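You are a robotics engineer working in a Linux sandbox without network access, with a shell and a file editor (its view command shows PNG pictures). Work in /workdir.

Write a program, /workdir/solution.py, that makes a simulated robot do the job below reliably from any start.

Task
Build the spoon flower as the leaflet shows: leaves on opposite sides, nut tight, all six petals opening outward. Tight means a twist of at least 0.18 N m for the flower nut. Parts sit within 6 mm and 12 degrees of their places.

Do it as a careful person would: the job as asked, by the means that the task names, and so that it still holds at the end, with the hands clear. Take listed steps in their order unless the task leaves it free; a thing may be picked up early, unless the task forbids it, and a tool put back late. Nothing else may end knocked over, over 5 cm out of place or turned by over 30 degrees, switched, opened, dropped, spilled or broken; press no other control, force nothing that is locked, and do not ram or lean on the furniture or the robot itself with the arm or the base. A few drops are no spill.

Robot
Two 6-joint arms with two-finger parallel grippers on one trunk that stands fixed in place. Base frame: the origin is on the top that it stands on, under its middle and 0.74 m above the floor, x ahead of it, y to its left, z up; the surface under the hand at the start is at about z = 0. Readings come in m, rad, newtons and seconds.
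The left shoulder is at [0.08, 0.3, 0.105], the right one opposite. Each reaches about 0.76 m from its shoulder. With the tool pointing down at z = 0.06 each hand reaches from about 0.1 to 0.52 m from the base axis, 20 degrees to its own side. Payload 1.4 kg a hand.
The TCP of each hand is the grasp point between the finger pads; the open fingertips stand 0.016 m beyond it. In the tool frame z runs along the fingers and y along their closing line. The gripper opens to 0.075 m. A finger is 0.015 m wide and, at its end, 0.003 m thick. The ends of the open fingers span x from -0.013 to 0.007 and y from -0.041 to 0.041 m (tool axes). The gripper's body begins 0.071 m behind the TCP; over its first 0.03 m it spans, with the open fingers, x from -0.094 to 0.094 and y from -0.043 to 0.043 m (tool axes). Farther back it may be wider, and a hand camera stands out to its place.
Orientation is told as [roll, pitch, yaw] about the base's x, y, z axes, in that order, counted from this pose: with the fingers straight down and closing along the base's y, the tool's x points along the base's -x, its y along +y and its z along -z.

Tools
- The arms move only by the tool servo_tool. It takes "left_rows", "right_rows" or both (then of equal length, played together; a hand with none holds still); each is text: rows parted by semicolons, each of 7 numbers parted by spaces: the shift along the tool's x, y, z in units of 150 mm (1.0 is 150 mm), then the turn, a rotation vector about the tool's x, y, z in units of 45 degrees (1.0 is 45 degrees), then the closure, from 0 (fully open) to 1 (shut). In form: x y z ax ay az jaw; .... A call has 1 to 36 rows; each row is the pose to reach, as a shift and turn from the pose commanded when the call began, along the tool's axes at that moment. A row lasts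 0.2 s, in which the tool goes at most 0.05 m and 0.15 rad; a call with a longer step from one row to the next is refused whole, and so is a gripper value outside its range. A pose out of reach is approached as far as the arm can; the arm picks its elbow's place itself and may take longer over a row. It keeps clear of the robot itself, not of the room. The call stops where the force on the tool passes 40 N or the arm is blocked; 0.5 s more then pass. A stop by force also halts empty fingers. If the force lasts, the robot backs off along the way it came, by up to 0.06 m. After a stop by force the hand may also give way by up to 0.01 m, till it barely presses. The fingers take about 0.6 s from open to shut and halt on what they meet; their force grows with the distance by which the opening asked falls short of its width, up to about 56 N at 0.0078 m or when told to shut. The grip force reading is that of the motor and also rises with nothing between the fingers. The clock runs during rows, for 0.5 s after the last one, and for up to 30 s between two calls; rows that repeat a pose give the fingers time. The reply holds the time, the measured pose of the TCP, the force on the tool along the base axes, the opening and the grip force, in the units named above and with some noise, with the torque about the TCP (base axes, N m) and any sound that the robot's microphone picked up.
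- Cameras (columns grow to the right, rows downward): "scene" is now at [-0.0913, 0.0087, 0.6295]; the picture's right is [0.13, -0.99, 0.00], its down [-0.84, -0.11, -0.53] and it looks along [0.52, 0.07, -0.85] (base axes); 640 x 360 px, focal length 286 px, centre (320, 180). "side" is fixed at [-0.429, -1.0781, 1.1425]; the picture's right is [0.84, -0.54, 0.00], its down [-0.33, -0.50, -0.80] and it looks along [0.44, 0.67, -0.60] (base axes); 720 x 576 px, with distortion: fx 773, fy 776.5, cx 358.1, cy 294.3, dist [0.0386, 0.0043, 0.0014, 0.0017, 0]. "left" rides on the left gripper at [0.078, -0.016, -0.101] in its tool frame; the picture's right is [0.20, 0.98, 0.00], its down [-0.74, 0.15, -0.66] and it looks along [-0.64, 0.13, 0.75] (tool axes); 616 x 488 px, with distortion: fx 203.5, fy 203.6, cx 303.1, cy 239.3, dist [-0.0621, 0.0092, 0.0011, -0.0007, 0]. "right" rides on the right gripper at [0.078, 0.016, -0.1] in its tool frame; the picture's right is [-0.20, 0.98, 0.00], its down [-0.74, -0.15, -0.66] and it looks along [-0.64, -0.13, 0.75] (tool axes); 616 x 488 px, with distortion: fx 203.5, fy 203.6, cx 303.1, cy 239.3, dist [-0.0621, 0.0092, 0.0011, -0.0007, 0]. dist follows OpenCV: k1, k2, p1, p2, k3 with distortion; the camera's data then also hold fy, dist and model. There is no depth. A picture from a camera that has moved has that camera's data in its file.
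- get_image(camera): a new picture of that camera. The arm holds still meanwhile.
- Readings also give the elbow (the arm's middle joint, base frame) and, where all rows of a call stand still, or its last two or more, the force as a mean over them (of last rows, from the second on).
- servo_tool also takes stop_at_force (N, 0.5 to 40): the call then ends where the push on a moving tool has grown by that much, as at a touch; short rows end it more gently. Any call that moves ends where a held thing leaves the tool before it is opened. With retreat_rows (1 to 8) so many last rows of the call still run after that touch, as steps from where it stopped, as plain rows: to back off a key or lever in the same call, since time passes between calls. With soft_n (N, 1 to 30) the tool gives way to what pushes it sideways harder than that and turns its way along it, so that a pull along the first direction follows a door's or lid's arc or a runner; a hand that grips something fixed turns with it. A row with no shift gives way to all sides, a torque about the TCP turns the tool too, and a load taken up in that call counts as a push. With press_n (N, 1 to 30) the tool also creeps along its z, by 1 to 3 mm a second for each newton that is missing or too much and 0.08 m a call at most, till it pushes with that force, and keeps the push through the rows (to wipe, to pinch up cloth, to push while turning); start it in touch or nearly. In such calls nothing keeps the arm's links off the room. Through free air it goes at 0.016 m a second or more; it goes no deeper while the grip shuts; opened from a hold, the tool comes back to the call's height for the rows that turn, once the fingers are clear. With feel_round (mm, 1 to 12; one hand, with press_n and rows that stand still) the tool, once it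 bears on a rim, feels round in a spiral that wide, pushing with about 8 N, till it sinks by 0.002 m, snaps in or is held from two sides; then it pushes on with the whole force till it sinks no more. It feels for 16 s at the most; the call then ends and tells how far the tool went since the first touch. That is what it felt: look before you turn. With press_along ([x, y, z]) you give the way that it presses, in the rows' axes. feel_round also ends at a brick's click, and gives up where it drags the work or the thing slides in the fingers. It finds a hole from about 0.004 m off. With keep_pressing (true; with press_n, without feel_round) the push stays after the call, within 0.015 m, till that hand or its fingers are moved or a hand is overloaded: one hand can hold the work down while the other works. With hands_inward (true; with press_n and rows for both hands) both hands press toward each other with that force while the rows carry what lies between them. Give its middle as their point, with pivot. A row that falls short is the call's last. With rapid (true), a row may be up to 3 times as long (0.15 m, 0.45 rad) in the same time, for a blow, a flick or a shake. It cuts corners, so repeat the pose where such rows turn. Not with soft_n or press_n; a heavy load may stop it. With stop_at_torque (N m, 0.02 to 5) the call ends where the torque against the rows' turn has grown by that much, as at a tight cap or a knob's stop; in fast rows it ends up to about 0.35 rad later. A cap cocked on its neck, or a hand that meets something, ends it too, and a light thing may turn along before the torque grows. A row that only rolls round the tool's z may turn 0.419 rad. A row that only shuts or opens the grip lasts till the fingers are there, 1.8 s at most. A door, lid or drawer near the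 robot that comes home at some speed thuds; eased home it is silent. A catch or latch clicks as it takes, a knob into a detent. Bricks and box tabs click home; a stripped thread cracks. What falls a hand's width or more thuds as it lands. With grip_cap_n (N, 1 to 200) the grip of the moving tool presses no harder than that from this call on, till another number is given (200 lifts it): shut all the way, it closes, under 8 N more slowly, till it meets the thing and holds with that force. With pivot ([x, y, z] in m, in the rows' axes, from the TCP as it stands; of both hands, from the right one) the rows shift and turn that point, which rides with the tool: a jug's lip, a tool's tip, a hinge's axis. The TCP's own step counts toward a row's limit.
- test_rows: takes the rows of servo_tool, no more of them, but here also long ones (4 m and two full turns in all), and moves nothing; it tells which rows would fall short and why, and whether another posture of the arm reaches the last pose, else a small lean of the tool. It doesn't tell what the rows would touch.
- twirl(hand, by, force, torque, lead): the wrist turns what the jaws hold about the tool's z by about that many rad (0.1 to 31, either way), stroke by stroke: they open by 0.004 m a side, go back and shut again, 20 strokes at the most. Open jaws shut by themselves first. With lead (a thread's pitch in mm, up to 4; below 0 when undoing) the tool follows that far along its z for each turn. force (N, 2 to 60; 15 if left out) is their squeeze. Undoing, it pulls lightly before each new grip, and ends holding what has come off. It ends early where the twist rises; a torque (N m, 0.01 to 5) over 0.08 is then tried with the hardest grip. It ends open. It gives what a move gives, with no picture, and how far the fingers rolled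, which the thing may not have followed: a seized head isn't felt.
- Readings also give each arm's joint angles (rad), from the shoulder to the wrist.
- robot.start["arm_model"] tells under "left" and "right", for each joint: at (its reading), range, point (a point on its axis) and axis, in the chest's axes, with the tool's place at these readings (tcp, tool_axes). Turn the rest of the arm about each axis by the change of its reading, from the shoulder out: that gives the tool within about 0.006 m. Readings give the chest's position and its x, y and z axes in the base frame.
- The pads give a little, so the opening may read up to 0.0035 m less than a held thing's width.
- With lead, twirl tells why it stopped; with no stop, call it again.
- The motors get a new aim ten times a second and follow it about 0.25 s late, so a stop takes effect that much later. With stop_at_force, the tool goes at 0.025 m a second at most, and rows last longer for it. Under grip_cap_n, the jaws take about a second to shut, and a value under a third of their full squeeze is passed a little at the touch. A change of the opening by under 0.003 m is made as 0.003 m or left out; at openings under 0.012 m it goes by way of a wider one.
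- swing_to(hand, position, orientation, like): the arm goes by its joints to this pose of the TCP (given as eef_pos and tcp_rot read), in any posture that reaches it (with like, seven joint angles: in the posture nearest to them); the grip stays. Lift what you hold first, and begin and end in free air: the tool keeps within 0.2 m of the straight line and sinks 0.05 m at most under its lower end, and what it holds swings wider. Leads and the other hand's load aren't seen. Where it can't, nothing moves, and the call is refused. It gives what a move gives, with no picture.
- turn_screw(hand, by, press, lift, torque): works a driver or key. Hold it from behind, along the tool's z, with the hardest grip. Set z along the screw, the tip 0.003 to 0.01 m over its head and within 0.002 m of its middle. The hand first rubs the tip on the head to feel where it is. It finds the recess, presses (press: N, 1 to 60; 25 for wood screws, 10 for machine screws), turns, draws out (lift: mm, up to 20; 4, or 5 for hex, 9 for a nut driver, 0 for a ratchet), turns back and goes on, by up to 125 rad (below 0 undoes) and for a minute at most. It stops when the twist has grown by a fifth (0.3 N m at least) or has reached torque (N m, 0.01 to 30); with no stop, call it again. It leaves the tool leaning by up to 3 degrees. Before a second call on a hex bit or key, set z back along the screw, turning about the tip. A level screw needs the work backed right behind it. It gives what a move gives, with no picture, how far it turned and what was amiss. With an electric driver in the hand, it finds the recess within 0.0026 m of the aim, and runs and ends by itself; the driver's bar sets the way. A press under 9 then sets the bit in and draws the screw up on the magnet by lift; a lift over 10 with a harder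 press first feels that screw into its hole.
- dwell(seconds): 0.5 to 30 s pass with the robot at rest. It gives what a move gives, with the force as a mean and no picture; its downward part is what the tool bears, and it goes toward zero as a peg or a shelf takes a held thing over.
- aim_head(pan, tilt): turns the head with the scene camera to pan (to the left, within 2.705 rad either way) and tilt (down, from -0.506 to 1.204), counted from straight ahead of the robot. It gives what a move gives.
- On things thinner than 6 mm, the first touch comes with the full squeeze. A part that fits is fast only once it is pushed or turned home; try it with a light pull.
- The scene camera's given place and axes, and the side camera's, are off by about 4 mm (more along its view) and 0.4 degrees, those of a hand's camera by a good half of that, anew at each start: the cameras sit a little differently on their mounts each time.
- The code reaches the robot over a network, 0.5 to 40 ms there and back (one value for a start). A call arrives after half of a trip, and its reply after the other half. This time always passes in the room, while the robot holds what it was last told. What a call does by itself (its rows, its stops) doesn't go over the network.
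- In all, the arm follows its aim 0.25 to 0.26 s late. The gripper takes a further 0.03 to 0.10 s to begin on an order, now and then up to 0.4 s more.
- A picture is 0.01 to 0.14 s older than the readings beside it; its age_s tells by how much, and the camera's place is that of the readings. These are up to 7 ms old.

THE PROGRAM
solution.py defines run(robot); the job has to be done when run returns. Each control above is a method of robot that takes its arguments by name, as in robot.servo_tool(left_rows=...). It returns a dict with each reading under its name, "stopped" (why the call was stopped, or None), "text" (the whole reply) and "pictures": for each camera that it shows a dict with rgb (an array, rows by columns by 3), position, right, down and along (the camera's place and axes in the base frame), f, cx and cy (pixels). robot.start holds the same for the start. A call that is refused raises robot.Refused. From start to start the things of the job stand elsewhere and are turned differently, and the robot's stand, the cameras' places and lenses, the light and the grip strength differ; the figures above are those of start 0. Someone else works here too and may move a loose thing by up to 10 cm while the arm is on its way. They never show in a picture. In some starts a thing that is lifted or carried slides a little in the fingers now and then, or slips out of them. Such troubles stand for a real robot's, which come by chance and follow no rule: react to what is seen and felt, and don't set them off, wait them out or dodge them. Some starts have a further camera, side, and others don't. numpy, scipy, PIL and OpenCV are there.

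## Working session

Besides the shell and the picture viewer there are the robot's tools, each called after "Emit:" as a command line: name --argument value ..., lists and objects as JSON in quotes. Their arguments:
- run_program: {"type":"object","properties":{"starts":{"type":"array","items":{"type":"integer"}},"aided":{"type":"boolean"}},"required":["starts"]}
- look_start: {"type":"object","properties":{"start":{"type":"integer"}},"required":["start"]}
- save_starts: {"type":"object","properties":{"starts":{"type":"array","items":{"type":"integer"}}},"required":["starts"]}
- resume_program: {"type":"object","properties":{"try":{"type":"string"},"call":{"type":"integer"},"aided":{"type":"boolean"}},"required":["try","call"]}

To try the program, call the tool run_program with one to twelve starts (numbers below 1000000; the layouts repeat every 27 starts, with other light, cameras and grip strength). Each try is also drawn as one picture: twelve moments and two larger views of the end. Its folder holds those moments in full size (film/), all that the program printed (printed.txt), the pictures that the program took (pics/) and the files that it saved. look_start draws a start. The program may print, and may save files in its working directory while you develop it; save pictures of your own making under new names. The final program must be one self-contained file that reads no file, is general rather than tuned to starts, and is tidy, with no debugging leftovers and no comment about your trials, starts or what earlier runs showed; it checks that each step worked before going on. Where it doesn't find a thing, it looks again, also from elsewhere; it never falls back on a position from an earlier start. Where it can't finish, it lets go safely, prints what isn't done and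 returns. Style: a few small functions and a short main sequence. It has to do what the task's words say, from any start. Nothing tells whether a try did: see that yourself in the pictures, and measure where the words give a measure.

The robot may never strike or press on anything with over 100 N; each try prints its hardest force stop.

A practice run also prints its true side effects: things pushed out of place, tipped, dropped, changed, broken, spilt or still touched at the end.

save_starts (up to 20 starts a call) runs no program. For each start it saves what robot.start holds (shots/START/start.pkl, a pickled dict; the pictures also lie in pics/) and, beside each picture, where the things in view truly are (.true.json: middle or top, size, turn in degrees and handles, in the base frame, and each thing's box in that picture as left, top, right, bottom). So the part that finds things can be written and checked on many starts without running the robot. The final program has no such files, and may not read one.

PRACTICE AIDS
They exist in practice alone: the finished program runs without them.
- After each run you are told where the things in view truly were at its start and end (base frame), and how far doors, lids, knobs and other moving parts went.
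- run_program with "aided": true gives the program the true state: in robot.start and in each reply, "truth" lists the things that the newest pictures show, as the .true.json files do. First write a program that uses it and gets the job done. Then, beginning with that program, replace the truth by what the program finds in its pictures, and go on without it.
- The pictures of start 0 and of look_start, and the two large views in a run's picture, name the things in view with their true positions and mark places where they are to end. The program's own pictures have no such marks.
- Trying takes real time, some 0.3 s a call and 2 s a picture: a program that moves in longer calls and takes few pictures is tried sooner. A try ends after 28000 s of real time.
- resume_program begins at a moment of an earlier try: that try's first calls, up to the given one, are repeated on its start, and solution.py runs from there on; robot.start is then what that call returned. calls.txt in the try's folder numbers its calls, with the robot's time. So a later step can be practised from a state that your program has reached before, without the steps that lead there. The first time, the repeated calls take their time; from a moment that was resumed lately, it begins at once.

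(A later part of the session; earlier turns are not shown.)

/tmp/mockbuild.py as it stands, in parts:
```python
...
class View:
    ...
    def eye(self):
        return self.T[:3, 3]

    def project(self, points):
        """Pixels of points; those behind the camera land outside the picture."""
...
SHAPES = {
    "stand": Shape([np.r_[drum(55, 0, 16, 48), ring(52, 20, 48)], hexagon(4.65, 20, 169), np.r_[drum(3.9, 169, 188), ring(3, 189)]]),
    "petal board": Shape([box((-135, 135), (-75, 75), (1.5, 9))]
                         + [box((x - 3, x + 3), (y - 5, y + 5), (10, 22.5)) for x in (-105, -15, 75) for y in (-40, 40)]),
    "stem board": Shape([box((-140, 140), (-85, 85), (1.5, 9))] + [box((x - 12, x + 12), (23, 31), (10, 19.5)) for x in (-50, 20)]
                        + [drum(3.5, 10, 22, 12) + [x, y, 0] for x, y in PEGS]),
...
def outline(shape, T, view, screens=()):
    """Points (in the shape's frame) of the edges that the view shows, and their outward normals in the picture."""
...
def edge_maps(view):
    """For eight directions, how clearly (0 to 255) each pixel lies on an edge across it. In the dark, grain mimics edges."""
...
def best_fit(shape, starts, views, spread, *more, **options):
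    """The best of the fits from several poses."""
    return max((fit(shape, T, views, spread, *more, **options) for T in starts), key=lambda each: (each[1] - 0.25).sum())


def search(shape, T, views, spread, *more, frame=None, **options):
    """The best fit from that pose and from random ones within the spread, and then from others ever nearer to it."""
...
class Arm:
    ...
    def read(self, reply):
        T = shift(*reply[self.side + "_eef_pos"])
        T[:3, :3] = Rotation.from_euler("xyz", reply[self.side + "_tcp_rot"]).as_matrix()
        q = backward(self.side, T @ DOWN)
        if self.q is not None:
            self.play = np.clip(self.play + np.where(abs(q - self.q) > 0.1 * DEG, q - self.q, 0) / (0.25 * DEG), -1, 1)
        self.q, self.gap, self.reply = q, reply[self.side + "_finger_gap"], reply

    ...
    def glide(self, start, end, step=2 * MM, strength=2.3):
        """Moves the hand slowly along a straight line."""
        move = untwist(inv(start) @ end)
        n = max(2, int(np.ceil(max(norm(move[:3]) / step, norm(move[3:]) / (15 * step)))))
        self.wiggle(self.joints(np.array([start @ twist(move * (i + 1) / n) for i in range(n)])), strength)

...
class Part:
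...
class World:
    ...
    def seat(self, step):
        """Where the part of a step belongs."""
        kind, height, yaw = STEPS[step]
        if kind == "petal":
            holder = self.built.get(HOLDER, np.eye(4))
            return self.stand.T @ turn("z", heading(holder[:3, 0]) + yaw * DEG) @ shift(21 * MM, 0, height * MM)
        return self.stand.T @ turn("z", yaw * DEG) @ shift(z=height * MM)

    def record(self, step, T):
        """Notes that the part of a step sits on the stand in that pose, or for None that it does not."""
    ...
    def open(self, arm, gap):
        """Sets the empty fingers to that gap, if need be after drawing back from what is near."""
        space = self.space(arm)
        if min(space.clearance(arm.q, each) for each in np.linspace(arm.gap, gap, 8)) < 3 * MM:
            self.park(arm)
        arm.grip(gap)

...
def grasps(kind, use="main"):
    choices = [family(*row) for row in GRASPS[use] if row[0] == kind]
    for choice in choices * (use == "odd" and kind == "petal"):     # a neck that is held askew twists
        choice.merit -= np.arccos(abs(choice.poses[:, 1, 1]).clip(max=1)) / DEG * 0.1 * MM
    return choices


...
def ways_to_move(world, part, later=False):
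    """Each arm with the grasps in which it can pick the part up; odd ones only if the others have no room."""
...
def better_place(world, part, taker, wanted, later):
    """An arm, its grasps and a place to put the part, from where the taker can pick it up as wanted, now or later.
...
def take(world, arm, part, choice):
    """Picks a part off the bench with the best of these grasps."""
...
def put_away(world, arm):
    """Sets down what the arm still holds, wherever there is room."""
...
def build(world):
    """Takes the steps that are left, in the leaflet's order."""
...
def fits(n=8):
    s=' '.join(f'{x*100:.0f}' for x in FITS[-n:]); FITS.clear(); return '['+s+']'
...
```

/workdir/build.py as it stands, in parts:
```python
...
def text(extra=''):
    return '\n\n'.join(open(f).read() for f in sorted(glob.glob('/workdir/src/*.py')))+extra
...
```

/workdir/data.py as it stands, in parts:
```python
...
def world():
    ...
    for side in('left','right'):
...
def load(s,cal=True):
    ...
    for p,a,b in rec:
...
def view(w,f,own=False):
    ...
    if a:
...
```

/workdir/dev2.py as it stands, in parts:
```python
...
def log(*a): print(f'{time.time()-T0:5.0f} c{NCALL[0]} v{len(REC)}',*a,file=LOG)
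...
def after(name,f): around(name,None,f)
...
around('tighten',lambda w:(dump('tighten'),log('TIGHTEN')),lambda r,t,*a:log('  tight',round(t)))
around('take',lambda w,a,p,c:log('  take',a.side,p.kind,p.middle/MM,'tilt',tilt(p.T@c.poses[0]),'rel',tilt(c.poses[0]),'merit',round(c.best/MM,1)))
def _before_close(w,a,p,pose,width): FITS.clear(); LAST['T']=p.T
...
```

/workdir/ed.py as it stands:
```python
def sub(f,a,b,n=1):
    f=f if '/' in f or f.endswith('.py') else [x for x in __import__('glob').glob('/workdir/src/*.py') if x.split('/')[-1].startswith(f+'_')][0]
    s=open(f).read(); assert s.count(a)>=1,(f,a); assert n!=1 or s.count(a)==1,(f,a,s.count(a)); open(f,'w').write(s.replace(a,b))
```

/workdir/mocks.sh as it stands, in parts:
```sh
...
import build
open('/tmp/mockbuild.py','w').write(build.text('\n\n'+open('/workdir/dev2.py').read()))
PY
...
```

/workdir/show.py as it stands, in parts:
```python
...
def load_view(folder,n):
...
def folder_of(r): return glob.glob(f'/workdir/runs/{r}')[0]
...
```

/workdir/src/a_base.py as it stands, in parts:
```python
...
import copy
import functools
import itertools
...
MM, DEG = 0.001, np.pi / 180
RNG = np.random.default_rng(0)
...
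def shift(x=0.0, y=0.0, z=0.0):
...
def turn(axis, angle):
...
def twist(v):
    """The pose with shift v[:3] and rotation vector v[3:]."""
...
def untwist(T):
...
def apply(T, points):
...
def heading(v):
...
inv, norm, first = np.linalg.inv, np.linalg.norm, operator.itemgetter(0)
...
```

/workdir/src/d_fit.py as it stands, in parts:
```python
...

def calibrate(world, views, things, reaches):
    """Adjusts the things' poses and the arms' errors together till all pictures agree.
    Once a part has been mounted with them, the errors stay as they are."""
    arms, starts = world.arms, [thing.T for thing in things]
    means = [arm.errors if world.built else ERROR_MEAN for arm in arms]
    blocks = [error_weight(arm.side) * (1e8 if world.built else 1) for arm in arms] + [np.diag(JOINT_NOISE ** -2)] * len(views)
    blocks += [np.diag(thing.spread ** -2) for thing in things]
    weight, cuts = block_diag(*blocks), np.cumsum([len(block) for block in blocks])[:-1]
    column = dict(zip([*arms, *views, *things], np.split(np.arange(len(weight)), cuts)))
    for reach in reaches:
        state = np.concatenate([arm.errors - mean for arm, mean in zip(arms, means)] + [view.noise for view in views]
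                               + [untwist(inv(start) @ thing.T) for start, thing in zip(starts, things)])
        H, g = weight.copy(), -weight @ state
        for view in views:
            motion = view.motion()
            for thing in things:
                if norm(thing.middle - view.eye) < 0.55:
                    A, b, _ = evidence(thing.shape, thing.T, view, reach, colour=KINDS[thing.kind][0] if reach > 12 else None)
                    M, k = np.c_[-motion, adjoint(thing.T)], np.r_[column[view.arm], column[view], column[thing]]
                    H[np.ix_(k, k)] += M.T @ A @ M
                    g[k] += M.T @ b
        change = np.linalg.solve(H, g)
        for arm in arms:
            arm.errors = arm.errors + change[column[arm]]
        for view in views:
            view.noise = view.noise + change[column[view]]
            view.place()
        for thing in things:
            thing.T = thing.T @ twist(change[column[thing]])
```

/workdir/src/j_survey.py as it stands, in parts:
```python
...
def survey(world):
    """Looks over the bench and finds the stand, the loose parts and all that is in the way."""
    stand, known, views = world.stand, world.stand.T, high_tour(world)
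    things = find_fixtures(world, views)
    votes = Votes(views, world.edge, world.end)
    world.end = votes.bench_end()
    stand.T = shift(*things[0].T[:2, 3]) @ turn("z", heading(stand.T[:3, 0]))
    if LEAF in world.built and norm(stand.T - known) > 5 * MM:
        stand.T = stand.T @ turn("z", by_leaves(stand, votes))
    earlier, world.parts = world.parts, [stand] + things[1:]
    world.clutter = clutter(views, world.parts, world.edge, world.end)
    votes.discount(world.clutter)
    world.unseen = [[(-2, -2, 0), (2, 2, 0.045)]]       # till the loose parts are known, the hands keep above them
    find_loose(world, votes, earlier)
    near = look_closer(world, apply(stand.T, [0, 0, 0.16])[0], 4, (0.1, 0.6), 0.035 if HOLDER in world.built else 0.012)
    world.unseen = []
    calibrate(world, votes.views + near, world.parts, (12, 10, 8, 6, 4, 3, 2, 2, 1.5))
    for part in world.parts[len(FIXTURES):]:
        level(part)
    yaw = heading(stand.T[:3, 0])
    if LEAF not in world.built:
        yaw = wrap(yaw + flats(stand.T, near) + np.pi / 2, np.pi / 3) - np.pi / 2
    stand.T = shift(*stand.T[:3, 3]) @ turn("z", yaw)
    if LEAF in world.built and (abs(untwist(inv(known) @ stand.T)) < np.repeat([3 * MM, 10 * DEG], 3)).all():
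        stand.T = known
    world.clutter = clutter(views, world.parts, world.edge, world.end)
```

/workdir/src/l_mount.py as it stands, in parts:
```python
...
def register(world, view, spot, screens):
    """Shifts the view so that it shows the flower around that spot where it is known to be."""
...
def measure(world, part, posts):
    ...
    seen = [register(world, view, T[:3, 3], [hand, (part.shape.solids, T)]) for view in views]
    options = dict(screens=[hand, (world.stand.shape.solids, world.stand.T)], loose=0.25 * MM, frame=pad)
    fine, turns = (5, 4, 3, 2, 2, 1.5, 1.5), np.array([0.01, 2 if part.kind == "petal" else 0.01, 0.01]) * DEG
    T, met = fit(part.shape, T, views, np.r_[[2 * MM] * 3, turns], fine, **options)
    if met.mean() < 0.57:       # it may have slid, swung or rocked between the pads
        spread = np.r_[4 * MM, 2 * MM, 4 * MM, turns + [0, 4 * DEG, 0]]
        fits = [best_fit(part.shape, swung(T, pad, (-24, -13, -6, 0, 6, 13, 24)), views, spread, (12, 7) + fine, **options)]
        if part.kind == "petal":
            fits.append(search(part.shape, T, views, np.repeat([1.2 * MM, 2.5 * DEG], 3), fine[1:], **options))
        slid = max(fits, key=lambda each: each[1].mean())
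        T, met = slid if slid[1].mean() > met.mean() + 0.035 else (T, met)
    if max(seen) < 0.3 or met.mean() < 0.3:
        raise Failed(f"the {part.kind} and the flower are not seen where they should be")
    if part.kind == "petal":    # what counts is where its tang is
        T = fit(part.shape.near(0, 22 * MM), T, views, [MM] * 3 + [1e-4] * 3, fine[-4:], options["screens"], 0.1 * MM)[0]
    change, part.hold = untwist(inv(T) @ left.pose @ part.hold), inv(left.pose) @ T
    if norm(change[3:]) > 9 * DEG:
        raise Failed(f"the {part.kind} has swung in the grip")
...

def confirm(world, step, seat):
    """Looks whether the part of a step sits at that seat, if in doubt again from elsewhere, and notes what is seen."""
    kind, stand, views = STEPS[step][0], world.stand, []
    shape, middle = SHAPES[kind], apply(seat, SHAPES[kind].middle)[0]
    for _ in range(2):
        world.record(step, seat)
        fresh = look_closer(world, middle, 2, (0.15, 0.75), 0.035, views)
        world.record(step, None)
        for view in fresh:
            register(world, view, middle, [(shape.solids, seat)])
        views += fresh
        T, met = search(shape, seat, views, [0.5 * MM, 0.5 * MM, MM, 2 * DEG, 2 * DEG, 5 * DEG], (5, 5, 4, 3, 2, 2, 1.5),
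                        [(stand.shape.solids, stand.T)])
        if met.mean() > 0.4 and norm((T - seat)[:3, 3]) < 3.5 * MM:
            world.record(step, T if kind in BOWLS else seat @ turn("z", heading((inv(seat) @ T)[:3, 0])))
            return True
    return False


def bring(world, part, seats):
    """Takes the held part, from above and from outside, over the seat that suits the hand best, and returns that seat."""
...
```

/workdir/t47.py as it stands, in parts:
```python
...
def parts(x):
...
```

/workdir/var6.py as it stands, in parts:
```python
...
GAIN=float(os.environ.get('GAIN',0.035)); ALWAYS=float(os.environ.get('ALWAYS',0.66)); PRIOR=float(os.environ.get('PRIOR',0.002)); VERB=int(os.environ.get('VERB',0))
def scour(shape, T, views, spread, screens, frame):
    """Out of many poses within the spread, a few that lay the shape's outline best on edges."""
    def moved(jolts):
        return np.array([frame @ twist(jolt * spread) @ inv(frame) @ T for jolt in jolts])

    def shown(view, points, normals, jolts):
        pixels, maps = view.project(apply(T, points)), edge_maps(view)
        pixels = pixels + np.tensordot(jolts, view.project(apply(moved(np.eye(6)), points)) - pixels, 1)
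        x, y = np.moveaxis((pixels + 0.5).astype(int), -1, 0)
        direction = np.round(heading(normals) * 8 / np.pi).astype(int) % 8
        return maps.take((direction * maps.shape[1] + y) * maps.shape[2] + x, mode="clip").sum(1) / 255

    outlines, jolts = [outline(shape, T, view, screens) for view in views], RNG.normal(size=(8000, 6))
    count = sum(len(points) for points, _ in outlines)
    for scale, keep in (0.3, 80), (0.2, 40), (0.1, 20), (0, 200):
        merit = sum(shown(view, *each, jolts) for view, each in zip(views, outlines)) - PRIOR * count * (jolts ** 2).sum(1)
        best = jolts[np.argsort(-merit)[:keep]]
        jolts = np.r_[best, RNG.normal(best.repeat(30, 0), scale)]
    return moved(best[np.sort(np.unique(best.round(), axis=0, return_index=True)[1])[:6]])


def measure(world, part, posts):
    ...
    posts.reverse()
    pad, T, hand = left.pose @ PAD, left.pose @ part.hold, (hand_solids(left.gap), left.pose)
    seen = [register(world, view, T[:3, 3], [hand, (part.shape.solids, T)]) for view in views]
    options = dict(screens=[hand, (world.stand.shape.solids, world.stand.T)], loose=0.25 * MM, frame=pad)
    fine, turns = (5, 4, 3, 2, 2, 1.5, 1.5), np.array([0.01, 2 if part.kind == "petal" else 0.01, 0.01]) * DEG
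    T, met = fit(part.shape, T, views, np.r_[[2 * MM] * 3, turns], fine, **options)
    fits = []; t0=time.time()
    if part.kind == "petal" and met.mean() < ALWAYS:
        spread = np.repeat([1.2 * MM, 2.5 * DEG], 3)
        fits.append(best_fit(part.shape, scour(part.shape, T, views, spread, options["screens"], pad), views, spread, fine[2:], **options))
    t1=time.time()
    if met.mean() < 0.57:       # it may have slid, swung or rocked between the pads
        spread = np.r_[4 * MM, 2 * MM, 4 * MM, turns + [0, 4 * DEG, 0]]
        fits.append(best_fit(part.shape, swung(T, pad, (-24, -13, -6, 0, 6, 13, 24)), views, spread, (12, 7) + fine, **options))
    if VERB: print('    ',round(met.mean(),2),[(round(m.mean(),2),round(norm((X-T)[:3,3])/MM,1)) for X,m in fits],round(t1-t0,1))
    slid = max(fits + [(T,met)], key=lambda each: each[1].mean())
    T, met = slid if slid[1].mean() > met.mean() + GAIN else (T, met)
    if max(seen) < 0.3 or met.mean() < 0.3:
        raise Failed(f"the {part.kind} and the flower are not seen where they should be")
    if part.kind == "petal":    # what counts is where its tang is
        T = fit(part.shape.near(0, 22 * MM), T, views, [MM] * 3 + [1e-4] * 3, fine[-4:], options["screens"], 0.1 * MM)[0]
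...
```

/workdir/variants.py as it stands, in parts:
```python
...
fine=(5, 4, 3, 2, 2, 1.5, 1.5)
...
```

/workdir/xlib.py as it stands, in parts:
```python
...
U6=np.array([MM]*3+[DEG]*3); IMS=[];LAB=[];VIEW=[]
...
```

```bash
cd /workdir; sed -n 1,60p src/k_pick.py; sed -n 1,12p src/i_find.py >/dev/null; grep -n "def let_go" -A12 src/e_arm.py; grep -n "class Votes" -A3 src/i_find.py >/dev/null; grep -n "Votes\|cells\[" src/*.py | cut -c1-170
```

```text
# ---------------------------------------------------------------- picking parts up

FORCE, UP, BACK = 40, shift(z=LIFT), shift(z=-LIFT)


def grips(arm, width):
    return -4.5 * MM < arm.gap - width < 2.5 * MM


def check_hold(arm, part):
    if part.arm is not arm or not grips(arm, part.width):
        raise Failed(f"the {part.kind} is not in the {arm.side} hand as it should be")


def close_on(world, arm, part, pose, width):
    """From close by, looks whether the part is still there, and shuts the hand on it in that pose."""
    start, giver = arm.pose, part.arm
    arm.settle(start, 1.5 * MM)
    screens = [(hand_solids(giver.gap), giver.pose)] if giver else []
    spread = [3 * MM] * 3 + [3 * DEG] * 3 if giver else [4 * MM, 4 * MM, 1.5 * MM, 1e-4, 1e-4, 8 * DEG]
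    views, frame = [world.look(arm)], shift(*part.middle)
    T, met = max((fit(part.shape, part.T, views, spread, reaches + (4, 3, 2, 2, 1.5), screens, frame=frame)
                  for reaches in ((), (14, 8))), key=lambda each: each[1].mean())
    if met.mean() < 0.25:
        raise Failed(f"the {part.kind} is no longer where it was")
    goal = T @ pose
    near = shift(*unit((start - part.T @ pose)[:3, 3]) * 9 * MM) @ goal
    arm.glide(start, near, 4 * MM)
    arm.settle(near, 1.2 * MM, 5)
    arm.glide(near, goal)
    if norm((arm.pose - goal)[:3, 3]) > 2 * MM:
        arm.settle(goal, 2 * MM, 4)
    x, _, z = (inv(arm.pose) @ goal)[:3, 3]
    arm.grip(0, 200 if part.kind == "petal" else FORCE)
    if grips(arm, width) or not giver:
        part.arm, part.hold, part.width = arm, shift(x, 0, z) @ inv(pose), width
    check_hold(arm, part)


def take(world, arm, part, choice):
    """Picks a part off the bench with the best of these grasps."""
    goal = part.T @ choice.poses[0]
    world.open(arm, choice.width + SPARE)
    world.make_room(arm, goal)
    world.move(arm, UP @ goal)
    arm.settle(UP @ goal, 1.5 * MM)
    close_on(world, arm, part, choice.poses[0], choice.width)
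    arm.glide(arm.pose, shift(z=0.045) @ goal, 8 * MM)
    check_hold(arm, part)


def put(world, arm, place):
    """Sets the part that the arm holds down on the bench in that pose."""
    part = world.held(arm)
    goal = shift(z=0.5 * MM) @ place @ inv(part.hold)
    world.make_room(arm, goal)
    world.move(arm, UP @ goal)
    arm.settle(UP @ goal, 1.5 * MM)
    arm.glide(UP @ goal, goal, 3 * MM)
    part.arm, part.T = None, shift(*(arm.pose - goal)[:2, 3], -apply(place, part.shape.skin)[:, 2].min()) @ place
134:    def let_go(self, gap, back):
135-        """Opens the fingers to that gap and draws the hand straight back by that much, or as far as the arm can."""
136-        way = self.pose @ shift(z=-np.linspace(0, back, 8))
137-        self.grip(gap)
138-        self.glide(way[0], way[np.flatnonzero(slack(self.joints(way)) > 0).max(initial=0)], 5 * MM)
src/i_find.py:52:class Votes:
src/i_find.py:60:        cells = self.cells[30:180:3, 50:-10:3, 0]
src/i_find.py:79:        return self.cells[0, -25:, 0, 1][np.gradient(bare).argmin()]
src/i_find.py:83:        spots = self.cells[..., :1, :2]
src/i_find.py:89:        index = np.moveaxis((points - self.cells[0, 0, 0]) / PITCH, -1, 0)
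src/i_find.py:104:        return self.cells[i, j, patch[i, j].argmax(1)][np.argsort(-top[i, j])[:count]].astype(float)
src/i_find.py:110:        return self.cells[:, :, 3][some][used[some]].astype(float)
src/i_find.py:211:    filled &= filled[..., 2:3] & (cKDTree(known[:, :2]).query(cells[..., :1, :2])[0] > 0.01)
src/i_find.py:212:    leaflet = (cells[..., :1, :2] - things[0].T[:2, 3] > [0.1, -0.25]).all(-1)      # behind the stand, it leans back from its foot
src/i_find.py:213:    filled &= ~leaflet | (cells[..., 2] < 0.01 + 2.1 * 2 * PITCH * np.cumsum(filled[..., :1] & leaflet, 0))
src/i_find.py:214:    return cells[filled & ~ndimage.binary_erosion(filled)].astype(float)
src/j_survey.py:12:    return cells[0, np.flatnonzero(bare.sum(0) > 8)[-1], 1]
src/j_survey.py:141:    votes, poses, trials = Votes(views, world.edge, world.end), [], []
src/j_survey.py:229:        merit += (alone * np.interp(corners + shifts, cells[:, 0, 1], step)).sum(-1).max(0)
src/j_survey.py:254:    votes = Votes(views, world.edge, world.end)
```

```bash
cd /workdir; python3 - <<'EOF'
from ed import *
sub('d','''def calibrate(world''','''def scour(shape, T, views, spread, screens, frame):
    """Out of thousands of poses within the spread, a few that lay the shape's outline best on edges."""
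    def moved(jolts):
        return np.array([frame @ twist(jolt * spread) @ inv(frame) @ T for jolt in jolts])

    def on_edges(view, points, normals):
        pixels, maps = view.project(apply(T, points)), edge_maps(view)
        pixels = pixels + np.tensordot(jolts, view.project(apply(moved(np.eye(6)), points)) - pixels, 1)
        (x, y), direction = np.moveaxis((pixels + 0.5).astype(int), -1, 0), np.round(heading(normals) * 8 / np.pi).astype(int) % 8
        met = maps.take((direction * maps.shape[1] + y) * maps.shape[2] + x, mode="clip").sum(1) / 255
        return met - 0.002 * len(points) * (jolts ** 2).sum(1)

    outlines, jolts = [(view, *outline(shape, T, view, screens)) for view in views], RNG.normal(size=(8000, 6))
    for scale, keep in (0.3, 80), (0.2, 40), (0.1, 20), (0, 200):
        best = jolts[np.argsort(-sum(on_edges(*each) for each in outlines))[:keep]]
        jolts = np.r_[best, RNG.normal(best.repeat(30, 0), scale)]
    return moved(best[np.sort(np.unique(best.round(), axis=0, return_index=True)[1])[:6]])


def calibrate(world''')
sub('l','''    if met.mean() < 0.57:       # it may have slid, swung or rocked between the pads
''','''    if met.mean() < (0.6 if part.kind == "petal" else 0.57):        # it may have slid, swung or rocked between the pads
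''')
sub('l','''            fits.append(search(part.shape, T, views, np.repeat([1.2 * MM, 2.5 * DEG], 3), fine[1:], **options))
''','''            spread = np.repeat([1.2 * MM, 2.5 * DEG], 3)
            starts = scour(part.shape, T, views, spread, options["screens"], pad)
            fits.append(best_fit(part.shape, starts, views, spread, fine[2:], **options))
''')
sub('l','''def confirm(world, step, seat):''','''def hanging(world, seat, views):
    """The petal that the views show caught on the flower near that seat, or None."""
    shape, stand, spread = SHAPES["petal"], world.stand, np.repeat([3 * MM, 7 * DEG], 3)
    screens, flower, found = [(stand.shape.solids, stand.T)], cKDTree(apply(stand.T, stand.shape.skin)), []
    for aside, lean in itertools.product((-8, 0, 8), (0, 20, 45)):
        T = seat @ shift(0, aside * MM, 0) @ turn("y", lean * DEG)
        T, met = best_fit(shape, scour(shape, T, views, spread, screens, T @ shift(*shape.middle)), views, spread, screens=screens)
        if (flower.query(apply(T, shape.skin))[0] < 3 * MM).mean() < 0.4:
            found.append(Part("petal", T, met.mean()))
    return max((part for part in found if part.score > 0.42), key=lambda part: part.score, default=None)


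def confirm(world, step, seat):''')
EOF
head -22 src/a_base.py; cat > t91.py <<'EOF'
"""find a hanging petal: t91.py RUN,firstview,step ..."""
from show import *
import itertools
G=hanging.__globals__; G['itertools']=itertools
_bf=G['best_fit']; SC=[]
def bf(*a,**k):
    r=_bf(*a,**k); SC.append(r); return r
G['best_fit']=bf
for a in sys.argv[1:]:
    r,n0,step=a.split(','); n0=int(n0); step=int(step); f=folder_of(r)
    W=[load_view(f,n) for n in range(n0,n0+4)]; w=W[0][0]; views=[v for _,v in W]; w.record(step,None); seat=w.seat(step); shape=SHAPES['petal']; middle=apply(seat,shape.middle)[0]
    for v in views: register(w,v,middle,[(shape.solids,seat)])
    S=sum((pickle.load(open(f'{f}/view{n}.pkl','rb'))[4]['truth'] for n in range(n0,n0+4)),[])
    t=min((t for t in S if t['name']=='spoon petal'),key=lambda t:norm(middle-t['centre'])); st=[t for t in S if t['name']=='flower stand'][0]
    SC.clear(); t0=time.time(); p=hanging(w,seat,views)
    err=lambda X:((t['centre']-apply(X,shape.middle)[0]+apply(w.stand.T,[0,0,0.0945])[0]-st['centre'])/MM).round(1)
    print(a,'truth',np.round(t['centre'],3),t['tilt'],[f'{m.mean():.2f}/{norm(err(X)):.0f}' for X,m in SC],round(time.time()-t0,1))
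    if p:
        print('   found',round(p.score,2),err(p.T),'tilt',round(np.arccos(p.T[2,2])/DEG),(untwist(inv(seat)@p.T)/np.r_[[MM]*3,[DEG]*3]).round(1))
        w.clutter=pickle.load(open(f'{f}/mount{step}.pkl','rb'))['clutter']; w.parts.append(p); t0=time.time()
        print('   ways',[(arm.side[0],round(c.width/MM),round(c.best/MM,1)) for arm,c in ways_to_move(w,p) if len(c.poses)])
        try:
            arm,c,place=better_place(w,p,w.left,grasps('petal')[0],False); print('   ',arm.side,c.width,round(c.best/MM,1),place is not None,round(time.time()-t0,1))
        except Failed as e: print('   ',e)
EOF
sed -i 's/^import functools/import functools\nimport itertools/' src/a_base.py; export OMP_NUM_THREADS=1; (timeout 250 python3 t91.py 062_start187,420,13 060_start146,386,13 057_start88,426,10  > o1.txt 2>&1 &  timeout 250 python3 t91.py 062_start183,667,11 062_start179,273,12 057_start92,331,8 058_start123,263,9 > o2.txt 2>&1; wait); cat o1.txt o2.txt
```

```text
"""Builds the spoon flower of the leaflet."""
import contextlib
import copy
import functools
import itertools
import operator

import cv2
import numpy as np
from scipy import ndimage
from scipy.linalg import block_diag
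from scipy.spatial import ConvexHull, cKDTree
from scipy.spatial.transform import Rotation

MM, DEG = 0.001, np.pi / 180
RNG = np.random.default_rng(0)


class Failed(Exception):
    """A step did not work."""


062_start187,420,13 truth [0.32 0.08 0.18] 19 ['0.31/11', '0.60/2', '0.24/27', '0.35/2', '0.60/1', '0.25/27', '0.28/17', '0.60/2', '0.25/33'] 6.1
   found 0.6 [-0.2  0.4 -1.5] tilt 20 [-9.2 -4.4  0.6 -1.1 20.3  2.1]
   ways [('l', 36, np.float64(2.7)), ('l', 7, np.float64(3.8)), ('r', 36, np.float64(3.9)), ('r', 7, np.float64(3.8)), ('l', 6, np.float64(-8.9))]
    right 0.036000000000000004 3.9 False 13.2
060_start146,386,13 truth [0.4  0.37 0.19] 4 ['0.63/1', '0.24/10', '0.24/29', '0.57/1', '0.32/11', '0.20/25', '0.55/1', '0.42/9', '0.26/28'] 5.4
   found 0.42 [-6.4  1.1  6.8] tilt 16 [ 0.5 -2.  -3.5 -9.9 12.2 -2.2]
   ways [('l', 36, np.float64(-16.9)), ('l', 7, np.float64(-14.0)), ('r', 7, np.float64(-17.1))]
    left 0.036000000000000004 -13.0 True 1.4
057_start88,426,10 truth [0.32 0.48 0.19] 21 ['0.30/10', '0.44/3', '0.27/20', '0.32/4', '0.54/1', '0.25/24', '0.30/12', '0.48/1', '0.23/20'] 5.1
   found 0.54 [ 0.3 -0.7 -0.4] tilt 21 [-9.2 -2.8  0.5 -4.2 20.1 -0.4]
   ways [('l', 36, np.float64(3.9)), ('l', 7, np.float64(3.8)), ('l', 6, np.float64(-23.5))]
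    left 0.036000000000000004 3.9 False 17.1
062_start183,667,11 truth [0.32 0.41 0.16] 62 ['0.31/34', '0.23/25', '0.22/24', '0.29/34', '0.23/25', '0.24/20', '0.25/35', '0.22/21', '0.22/20'] 5.3
062_start179,273,12 truth [0.36 0.   0.19] 4 ['0.27/29', '0.26/40', '0.25/49', '0.28/39', '0.28/44', '0.23/50', '0.26/49', '0.26/50', '0.24/66'] 5.7
057_start92,331,8 truth [0.37 0.31 0.01] 67 ['0.27/207', '0.26/196', '0.26/188', '0.31/203', '0.26/202', '0.24/186', '0.28/201', '0.26/196', '0.23/175'] 4.4
058_start123,263,9 truth [0.4  0.12 0.19] 4 ['0.26/1', '0.23/14', '0.22/31', '0.28/1', '0.21/14', '0.22/33', '0.28/11', '0.21/18', '0.20/33'] 4.7
```

```bash
cd /workdir; python3 - <<'EOF'
from ed import *
sub('l','part.score > 0.42), key','part.score > 0.47), key')
sub('l','''def confirm(world, step, seat):
    """Looks whether the part of a step sits at that seat, if in doubt again from elsewhere, and notes what is seen."""
''','''def unhook(world, step, part):
    """Draws a petal that has caught beside its socket out along its tang, and lays it on the bench."""
    world.parts.append(part)
    world.unsure = None
    try:
        arm, choice = max(ways_to_move(world, part), key=lambda way: way[1].best)
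        if len(choice.poses):
            take(world, arm, part, choice, part.T[:3, 2])
            put_away(world, arm)
    finally:
        world.unsure = step


def confirm(world, step, seat):
    """Looks whether the part of a step sits at that seat, if in doubt again from elsewhere, and notes what is seen.
    A petal that only hangs there is taken off."""
''')
sub('l','''            return True
    return False
''','''            return True
    if kind == "petal" and (part := hanging(world, seat, views)):
        unhook(world, step, part)
    return False
''')
sub('k','''def take(world, arm, part, choice):
    """Picks a part off the bench with the best of these grasps."""
''','''def take(world, arm, part, choice, way=(0, 0, 1)):
    """Picks a part up with the best of these grasps and lifts it that way."""
''')
sub('k','arm.glide(arm.pose, shift(z=0.045) @ goal, 8 * MM)','arm.glide(arm.pose, shift(*np.multiply(way, 0.045)) @ goal, 8 * MM)')
sub('j','''    world.unseen = [[(-2, -2, 0), (2, 2, 0.045)]]       # till the loose parts are known, the hands keep above them
''','''    # While they look for the loose parts, the hands keep above them and off the leaflets.
    world.unseen = [[(-2, -2, 0), (2, 2, 0.045)], [(0.57, -2, 0), (2, 2, 0.28)]]
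''')
EOF
sed -i "s/^around('take',lambda w,a,p,c:/around('take',lambda w,a,p,c,*more:/" dev2.py
cat >> dev2.py <<'EOF'
after('hanging',lambda p,t,w,seat,v:log('  HANGING',p and (round(p.score,2),untwist(inv(seat)@p.T)/U6)))
EOF
cat x1.py; cat build.py; grep -n "def route" -A32 src/f_room.py; cat mock4.py | head -70
```

```text
TROUBLES=[]
_survey=survey
def survey(world):
    _survey(world); kinds=[STEPS[s][0] for s in world.to_do()]
    for kind in set(kinds):
        if len(world.loose(kind))<kinds.count(kind): log('MISSING',kind,kinds.count(kind)-len(world.loose(kind)))
_free=free_hands
def free_hands(world):
    TROUBLES.append(1)
    if len(TROUBLES)>11: raise Stop()
    _free(world)
def loud(name):
    g=globals()[name]
    def h(*a):
        try: return g(*a)
        except Failed: raise
        except Exception: log(traceback.format_exc()); raise
    globals()[name]=h
for _n in 'survey','build','free_hands','wake': loud(_n)
_run=run
def run(robot):
    try: _run(robot)
    except Stop: print('dev stop')
    except Exception: log(traceback.format_exc()); print('CRASH')
    dump('end'); log('END',sorted(WORLD[0].built),WORLD[0].tight,'cpu',round(time.process_time()),'MB',__import__('resource').getrusage(0).ru_maxrss//1024)
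import glob,sys
def text(extra=''):
    return '\n\n'.join(open(f).read() for f in sorted(glob.glob('/workdir/src/*.py')))+extra
if __name__=='__main__':
    extra=''.join('\n\n'+open(f).read() for f in sys.argv[1:])
    open('/workdir/solution.py','w').write(text(extra))
132:    def route(self, start, goal, gap, load=None):
133-        """Joint angles that lead to the goal: two trees of free ways grow till they meet."""
134-        pair = np.array([start, goal])
135-        ends = list(zip(forward(self.arm.side, pair)[:, :3, 3], self.clearance(pair, gap, load)))
136-        for margin in (15 * MM, 8 * MM, 2 * MM) if ends[1][1] > -8 * MM and slack(goal) > 0 else ():
137-            advance = functools.partial(self.advance, gap=gap, load=load, ends=ends, margin=margin)
138-            trees, new = [[[start]], [[goal]]], [start]
139-            for attempt in range(300):
140-                grown, facing = trees[attempt % 2], trees[1 - attempt % 2]
141-                if attempt:
142-                    way, aim = self.sprout(grown, facing[0][0], attempt, gap, load, margin)
143-                    new = way + [advance(way[-1], aim)]
144-                    if norm(new[-1] - way[-1]) < 0.05:
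145-                        continue
146-                    grown.append(new)
147-                rest = min(facing, key=lambda way: norm(way[-1] - new[-1]))
148-                end = advance(rest[-1], new[-1])
149-                if end is new[-1]:
150-                    way = (new + rest[::-1])[::1 - 2 * (attempt % 2)]
151-                    for i in range(len(way)):
152-                        far = next((k for k in range(len(way) - 1, i + 1, -1) if advance(way[i], way[k]) is way[k]), i + 1)
153-                        del way[i + 1:far]
154-                    return way[1:]
155-                if norm(end - rest[-1]) > 0.05:
156-                    facing.append(rest + [end])
157-        raise Blocked(f"no free way for the {self.arm.side} arm")
"""full-flow dry run from a survey dump, with perception stubbed: python3 mock4.py 039_start17"""
import sys,runpy,os,time,pickle; sys.path.insert(0,'/workdir')
from mock import Mock
import numpy as np
folder=sys.argv[1]; s=int(folder.split('start')[1]); m=Mock(s%27); G=runpy.run_path('/tmp/mockbuild.py'); G=G['run'].__globals__
S=pickle.load(open(f'/workdir/runs/{folder}/survey0.pkl','rb')); m.truth=S['truth']
def survey(w):
    if w.parts: print('second survey'); sys.exit()
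    w.clutter=S['clutter']; w.parts=[G['Part'](k,T,s) for k,T,s,*_ in S['parts']]; w.stand=w.parts[0]; w.stand.T=G['shift'](*w.stand.T[:3,3])@G['turn']('z',-np.pi/2)
    for a,e in zip(w.arms,S['errors']): a.errors=e
G['survey']=survey; G['bench_end']=lambda v:S['end']; G['fit']=lambda shape,T,*a,**k:(T,np.full(9,.8))
G['Arm'].press=lambda s,T,p,f:s.send([s.joints(G['shift'](z=-0.004)@T)]*3)
_fs=G['firm_stroke']; G['firm_stroke']=lambda *a:(_fs(*a),0.3)[1]
G['swung']=lambda T,*a:[T]
_st=m.servo_tool
def servo(**k):
    r=_st(**k); w=G['WORLD'][0]
    for a in w.arms:
        if a.jaw==1: m.gap[a.side]=r[a.side+'_finger_gap']=W.get(a.side,0.025)
    if 'stop_at_torque' in k:
        W['n']=W.get('n',0)+1
        if W['n']>4: r['stopped']='torque'
    return r
m.servo_tool=servo; W={}
_c=G['close_on']
def close_on(w,a,p,pose,width): W[a.side]=width; _c(w,a,p,pose,width)
G['close_on']=close_on
import cProfile; t=time.time(); cProfile.runctx('G["run"](m)',globals(),{},'prof'); print('calls',m.calls,'sim',m.t,'real',time.time()-t)
import resource; print('MB',resource.getrusage(0).ru_maxrss//1024)
```

```bash
cd /workdir; export OMP_NUM_THREADS=1; python3 - <<'EOF'
s=open('mock4.py').read()
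s=s.replace("import cProfile;","""STEP=int(sys.argv[2]); _se=G['search']
def search(shape,T,*a,**k):
    if sys._getframe(1).f_code.co_name=='confirm' and sys._getframe(1).f_locals['step']==STEP: return T,np.full(9,.2)
    return T,np.full(9,.8)
G['search']=search
G['hanging']=lambda w,seat,v:G['Part']('petal',seat@G['twist'](np.r_[-.0092,-.004,.0006,-.02,.354,.03]),.6)
import cProfile;""")
open('mock5.py','w').write(s)
import build
open('/tmp/mockbuild.py','w').write(build.text('\n\n'+open('/workdir/dev2.py').read()))
EOF
one(){ rm -rf /tmp/m/$1; mkdir -p /tmp/m/$1; cd /tmp/m/$1; timeout 400 python3 /workdir/mock5.py $1 $2 > out.txt 2>&1; tail -3 out.txt; sed -n "/MOUNT $2/,\$p" log.txt | grep -v "measure\|closer" | cut -c1-150; }; (one 062_start183 11 > /tmp/o1.txt & one 062_start187 12 > /tmp/o2.txt; wait); cat /tmp/o1.txt /tmp/o2.txt
```

```text
second survey
calls 802 sim 2203.1000000000054 real 84.67841744422913
MB 218
   71 c822 v135 MOUNT 11 petal
   73 c822 v135   better place left 2 
   73 c822 v135   take left petal [ 98.84 635.91   3.23] tilt 44 rel 102 merit 7.9
   73 c832 v136    closed [] gap 6.0 moved [-0.    0.01 -0.    0.    0.01  0.  ] miss [-0.09  0.   -0.  ]
   73 c833 v136   put left [282.37  53.56   0.38]
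   74 c841 v136   take right petal [325.47  56.09   3.16] tilt 44 rel 102 merit 11.9
   75 c853 v137    closed [] gap 6.0 moved [-0.   -0.07 -0.   -0.01  0.01 -0.01] miss [-0.05  0.   -0.01]
   75 c854 v137   hand over
   75 c854 v137    meeting 21 [218.66  -7.25 154.2 ] rel 41 0.007 0
   75 c867 v138    closed [] gap 7.0 moved [ 0.01  0.01 -0.01  0.01 -0.    0.  ] miss [-0.02 -0.   -0.  ]
   77 c883 v142   inspect [] hold [-0. -0. -0. -0. -0. -0.] true-seen [-56.62 433.75 -73.99] yaw 31.0/-11 tilt 58/74.6 1
   77 c888 v142   enter [ 48.99  -8.24  91.87  74.2   34.81 -22.  ]
   80 c917 v151   lowered [ 0.01  0.03  0.61  0.01 -0.   -0.  ] [-0.]
   82 c937 v155   take left petal [319.47 418.87 186.17] tilt 63 rel 45 merit 3.8
   83 c947 v156    closed [] gap 7.0 moved [ 0.    0.01 -0.    0.01  0.    0.  ] miss [-0.02  0.    0.  ]
   84 c948 v156   put left [466.82  59.96   0.21]
   85 c955 v156   confirm 11 False []  true-seen [ 141.97    5.23 -192.41] yaw -157.0/150 tilt 58/0.0
   85 c955 v156 FAILED in mount the petal is not in its place ['mount'] [] []
second survey
calls 808 sim 2192.3000000000047 real 82.58026552200317
MB 223
   72 c861 v150 MOUNT 12 petal
   73 c861 v150   better place left 1 
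   73 c861 v150   take left petal [428.67 383.37   3.06] tilt 26 rel 32 merit 3.7
   73 c872 v151    closed [] gap 36.0 moved [ 0.01  0.03 -0.    0.   -0.01  0.01] miss [-0.07  0.   -0.01]
   73 c873 v151   put left [90.08 50.47  0.38]
   74 c880 v151   take left petal [130.81  64.87   3.16] tilt 2 rel 60 merit 9.2
   74 c889 v152    closed [] gap 36.0 moved [-0.    0.05  0.    0.    0.    0.01] miss [-0.01  0.   -0.02]
   75 c905 v156   inspect [] hold [ 0. -0. -0. -0.  0. -0.] true-seen [208.5  256.33 -91.72] yaw -26.0/-2 tilt 58/14.2 1
   77 c911 v156   enter [-34.82 -12.92 108.17  24.07  -2.43  -0.6 ]
   79 c936 v165   lowered [-0.02  0.    0.5   0.    0.01  0.  ] [-0.]
   81 c957 v169   take right petal [395.25  70.52 186.05] tilt 75 rel 67 merit 3.1
   81 c967 v170    closed [] gap 7.0 moved [-0.02 -0.01  0.01 -0.    0.01  0.01] miss [-0.03  0.    0.01]
   82 c968 v170   put right [186.35 129.62   0.74]
   82 c975 v170   confirm 12 False []  true-seen [ 100.03   84.77 -192.41] yaw -26.0/-30 tilt 58/0.0
   82 c975 v170 FAILED in mount the petal is not in its place ['mount'] [] []
```

```bash
cd /workdir; python3 - <<'EOF'
import glob,re,os,collections
R=collections.defaultdict(list)
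for f in sorted(glob.glob('runs/05[6-9]_*')+glob.glob('runs/06*')):
    if not os.path.exists(f+'/log.txt'): continue
    s=int(f.split('start')[1]); L=open(f+'/log.txt').read().strip().split('\n'); e=[l for l in L if ' END ' in l]
    n=len(re.findall(r'\d+',re.search(r'\[(.*?)\]',e[0])[1])) if e else -1
    c=open(f+'/calls.txt').read().strip().split('\n')[-1][:40] if os.path.exists(f+'/calls.txt') else ''
    R[s%27].append(f"{f[5:8]}:{n}@{L[-1].split()[0]}"+(f"/{c.split()[1]}" if n==14 else ''))
for k in sorted(R): print(k,' '.join(R[k]))
EOF
tail -2 runs/062_start171/calls.txt | cut -c1-200; python3 build.py dev2.py x1.py; python3 -c "import ast;ast.parse(open('solution.py').read())"
```

```text
1945 5071.6 s servo_tool
1946 5076.2 s servo_tool
Traceback (most recent call last):
  File "<stdin>", line 6, in <module>
TypeError: 'NoneType' object is not subscriptable
```

```bash
cd /workdir; cat > t92.py <<'EOF'
import glob,re,os,collections
R=collections.defaultdict(list)
for f in sorted(glob.glob('runs/05[6-9]_*')+glob.glob('runs/06*')):
    if not os.path.exists(f+'/log.txt'): continue
    s=int(f.split('start')[1]); L=open(f+'/log.txt').read().strip().split('\n'); e=[re.search(r' END \[(.*?)\]',l) for l in L if ' END [' in l]
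    n=len(re.findall(r'\d+',e[0][1])) if e else -1
    c=open(f+'/calls.txt').read().strip().split('\n')[-1][:40] if os.path.exists(f+'/calls.txt') else ''
    R[s%27].append(f"{f[5:8]}:{n}@{L[-1].split()[0]}"+(f"/{c.split()[1]}" if n==14 else ''))
for k in sorted(R): print(k,' '.join(R[k]))
EOF
python3 t92.py
```

```text
0 056:-1@618 057:7@1704 060:14@4904/6907.0
1 056:-1@490 057:10@2268 060:13@5235 061:0@566 061:0@390 061:0@430 061:0@453
2 057:12@3099 060:14@4281/5956.1
3 056:-1@825 058:12@4501
4 058:13@4501
5 056:-1@799 057:13@3400 060:14@3620/4758.6
6 060:14@3804/5138.3
7 057:10@3658 060:4@3646
8 056:-1@494 062:14@3671/6055.0
9 062:14@3224/5076.2
10 058:14@3653/4735.2
11 056:-1@684 057:8@3055 060:13@5203
12 058:14@4331/5629.8
13 062:14@3698/5917.8
14 057:12@3796 062:14@3404/5290.7
15 058:9@4525
16 058:14@4105/5064.6
17 056:-1@824 062:14@3681/5840.1
18 058:14@3825/4950.2
19 056:-1@579 060:14@3256/4765.6
20 057:14@3131/4920.9 062:14@4117/6790.5
21 062:11@5603
22 060:12@5201
23 058:7@4500
24 056:-1@763 062:8@3696
25 057:10@2405 062:14@5507/8520.4
26 058:14@3490/4562.3
```

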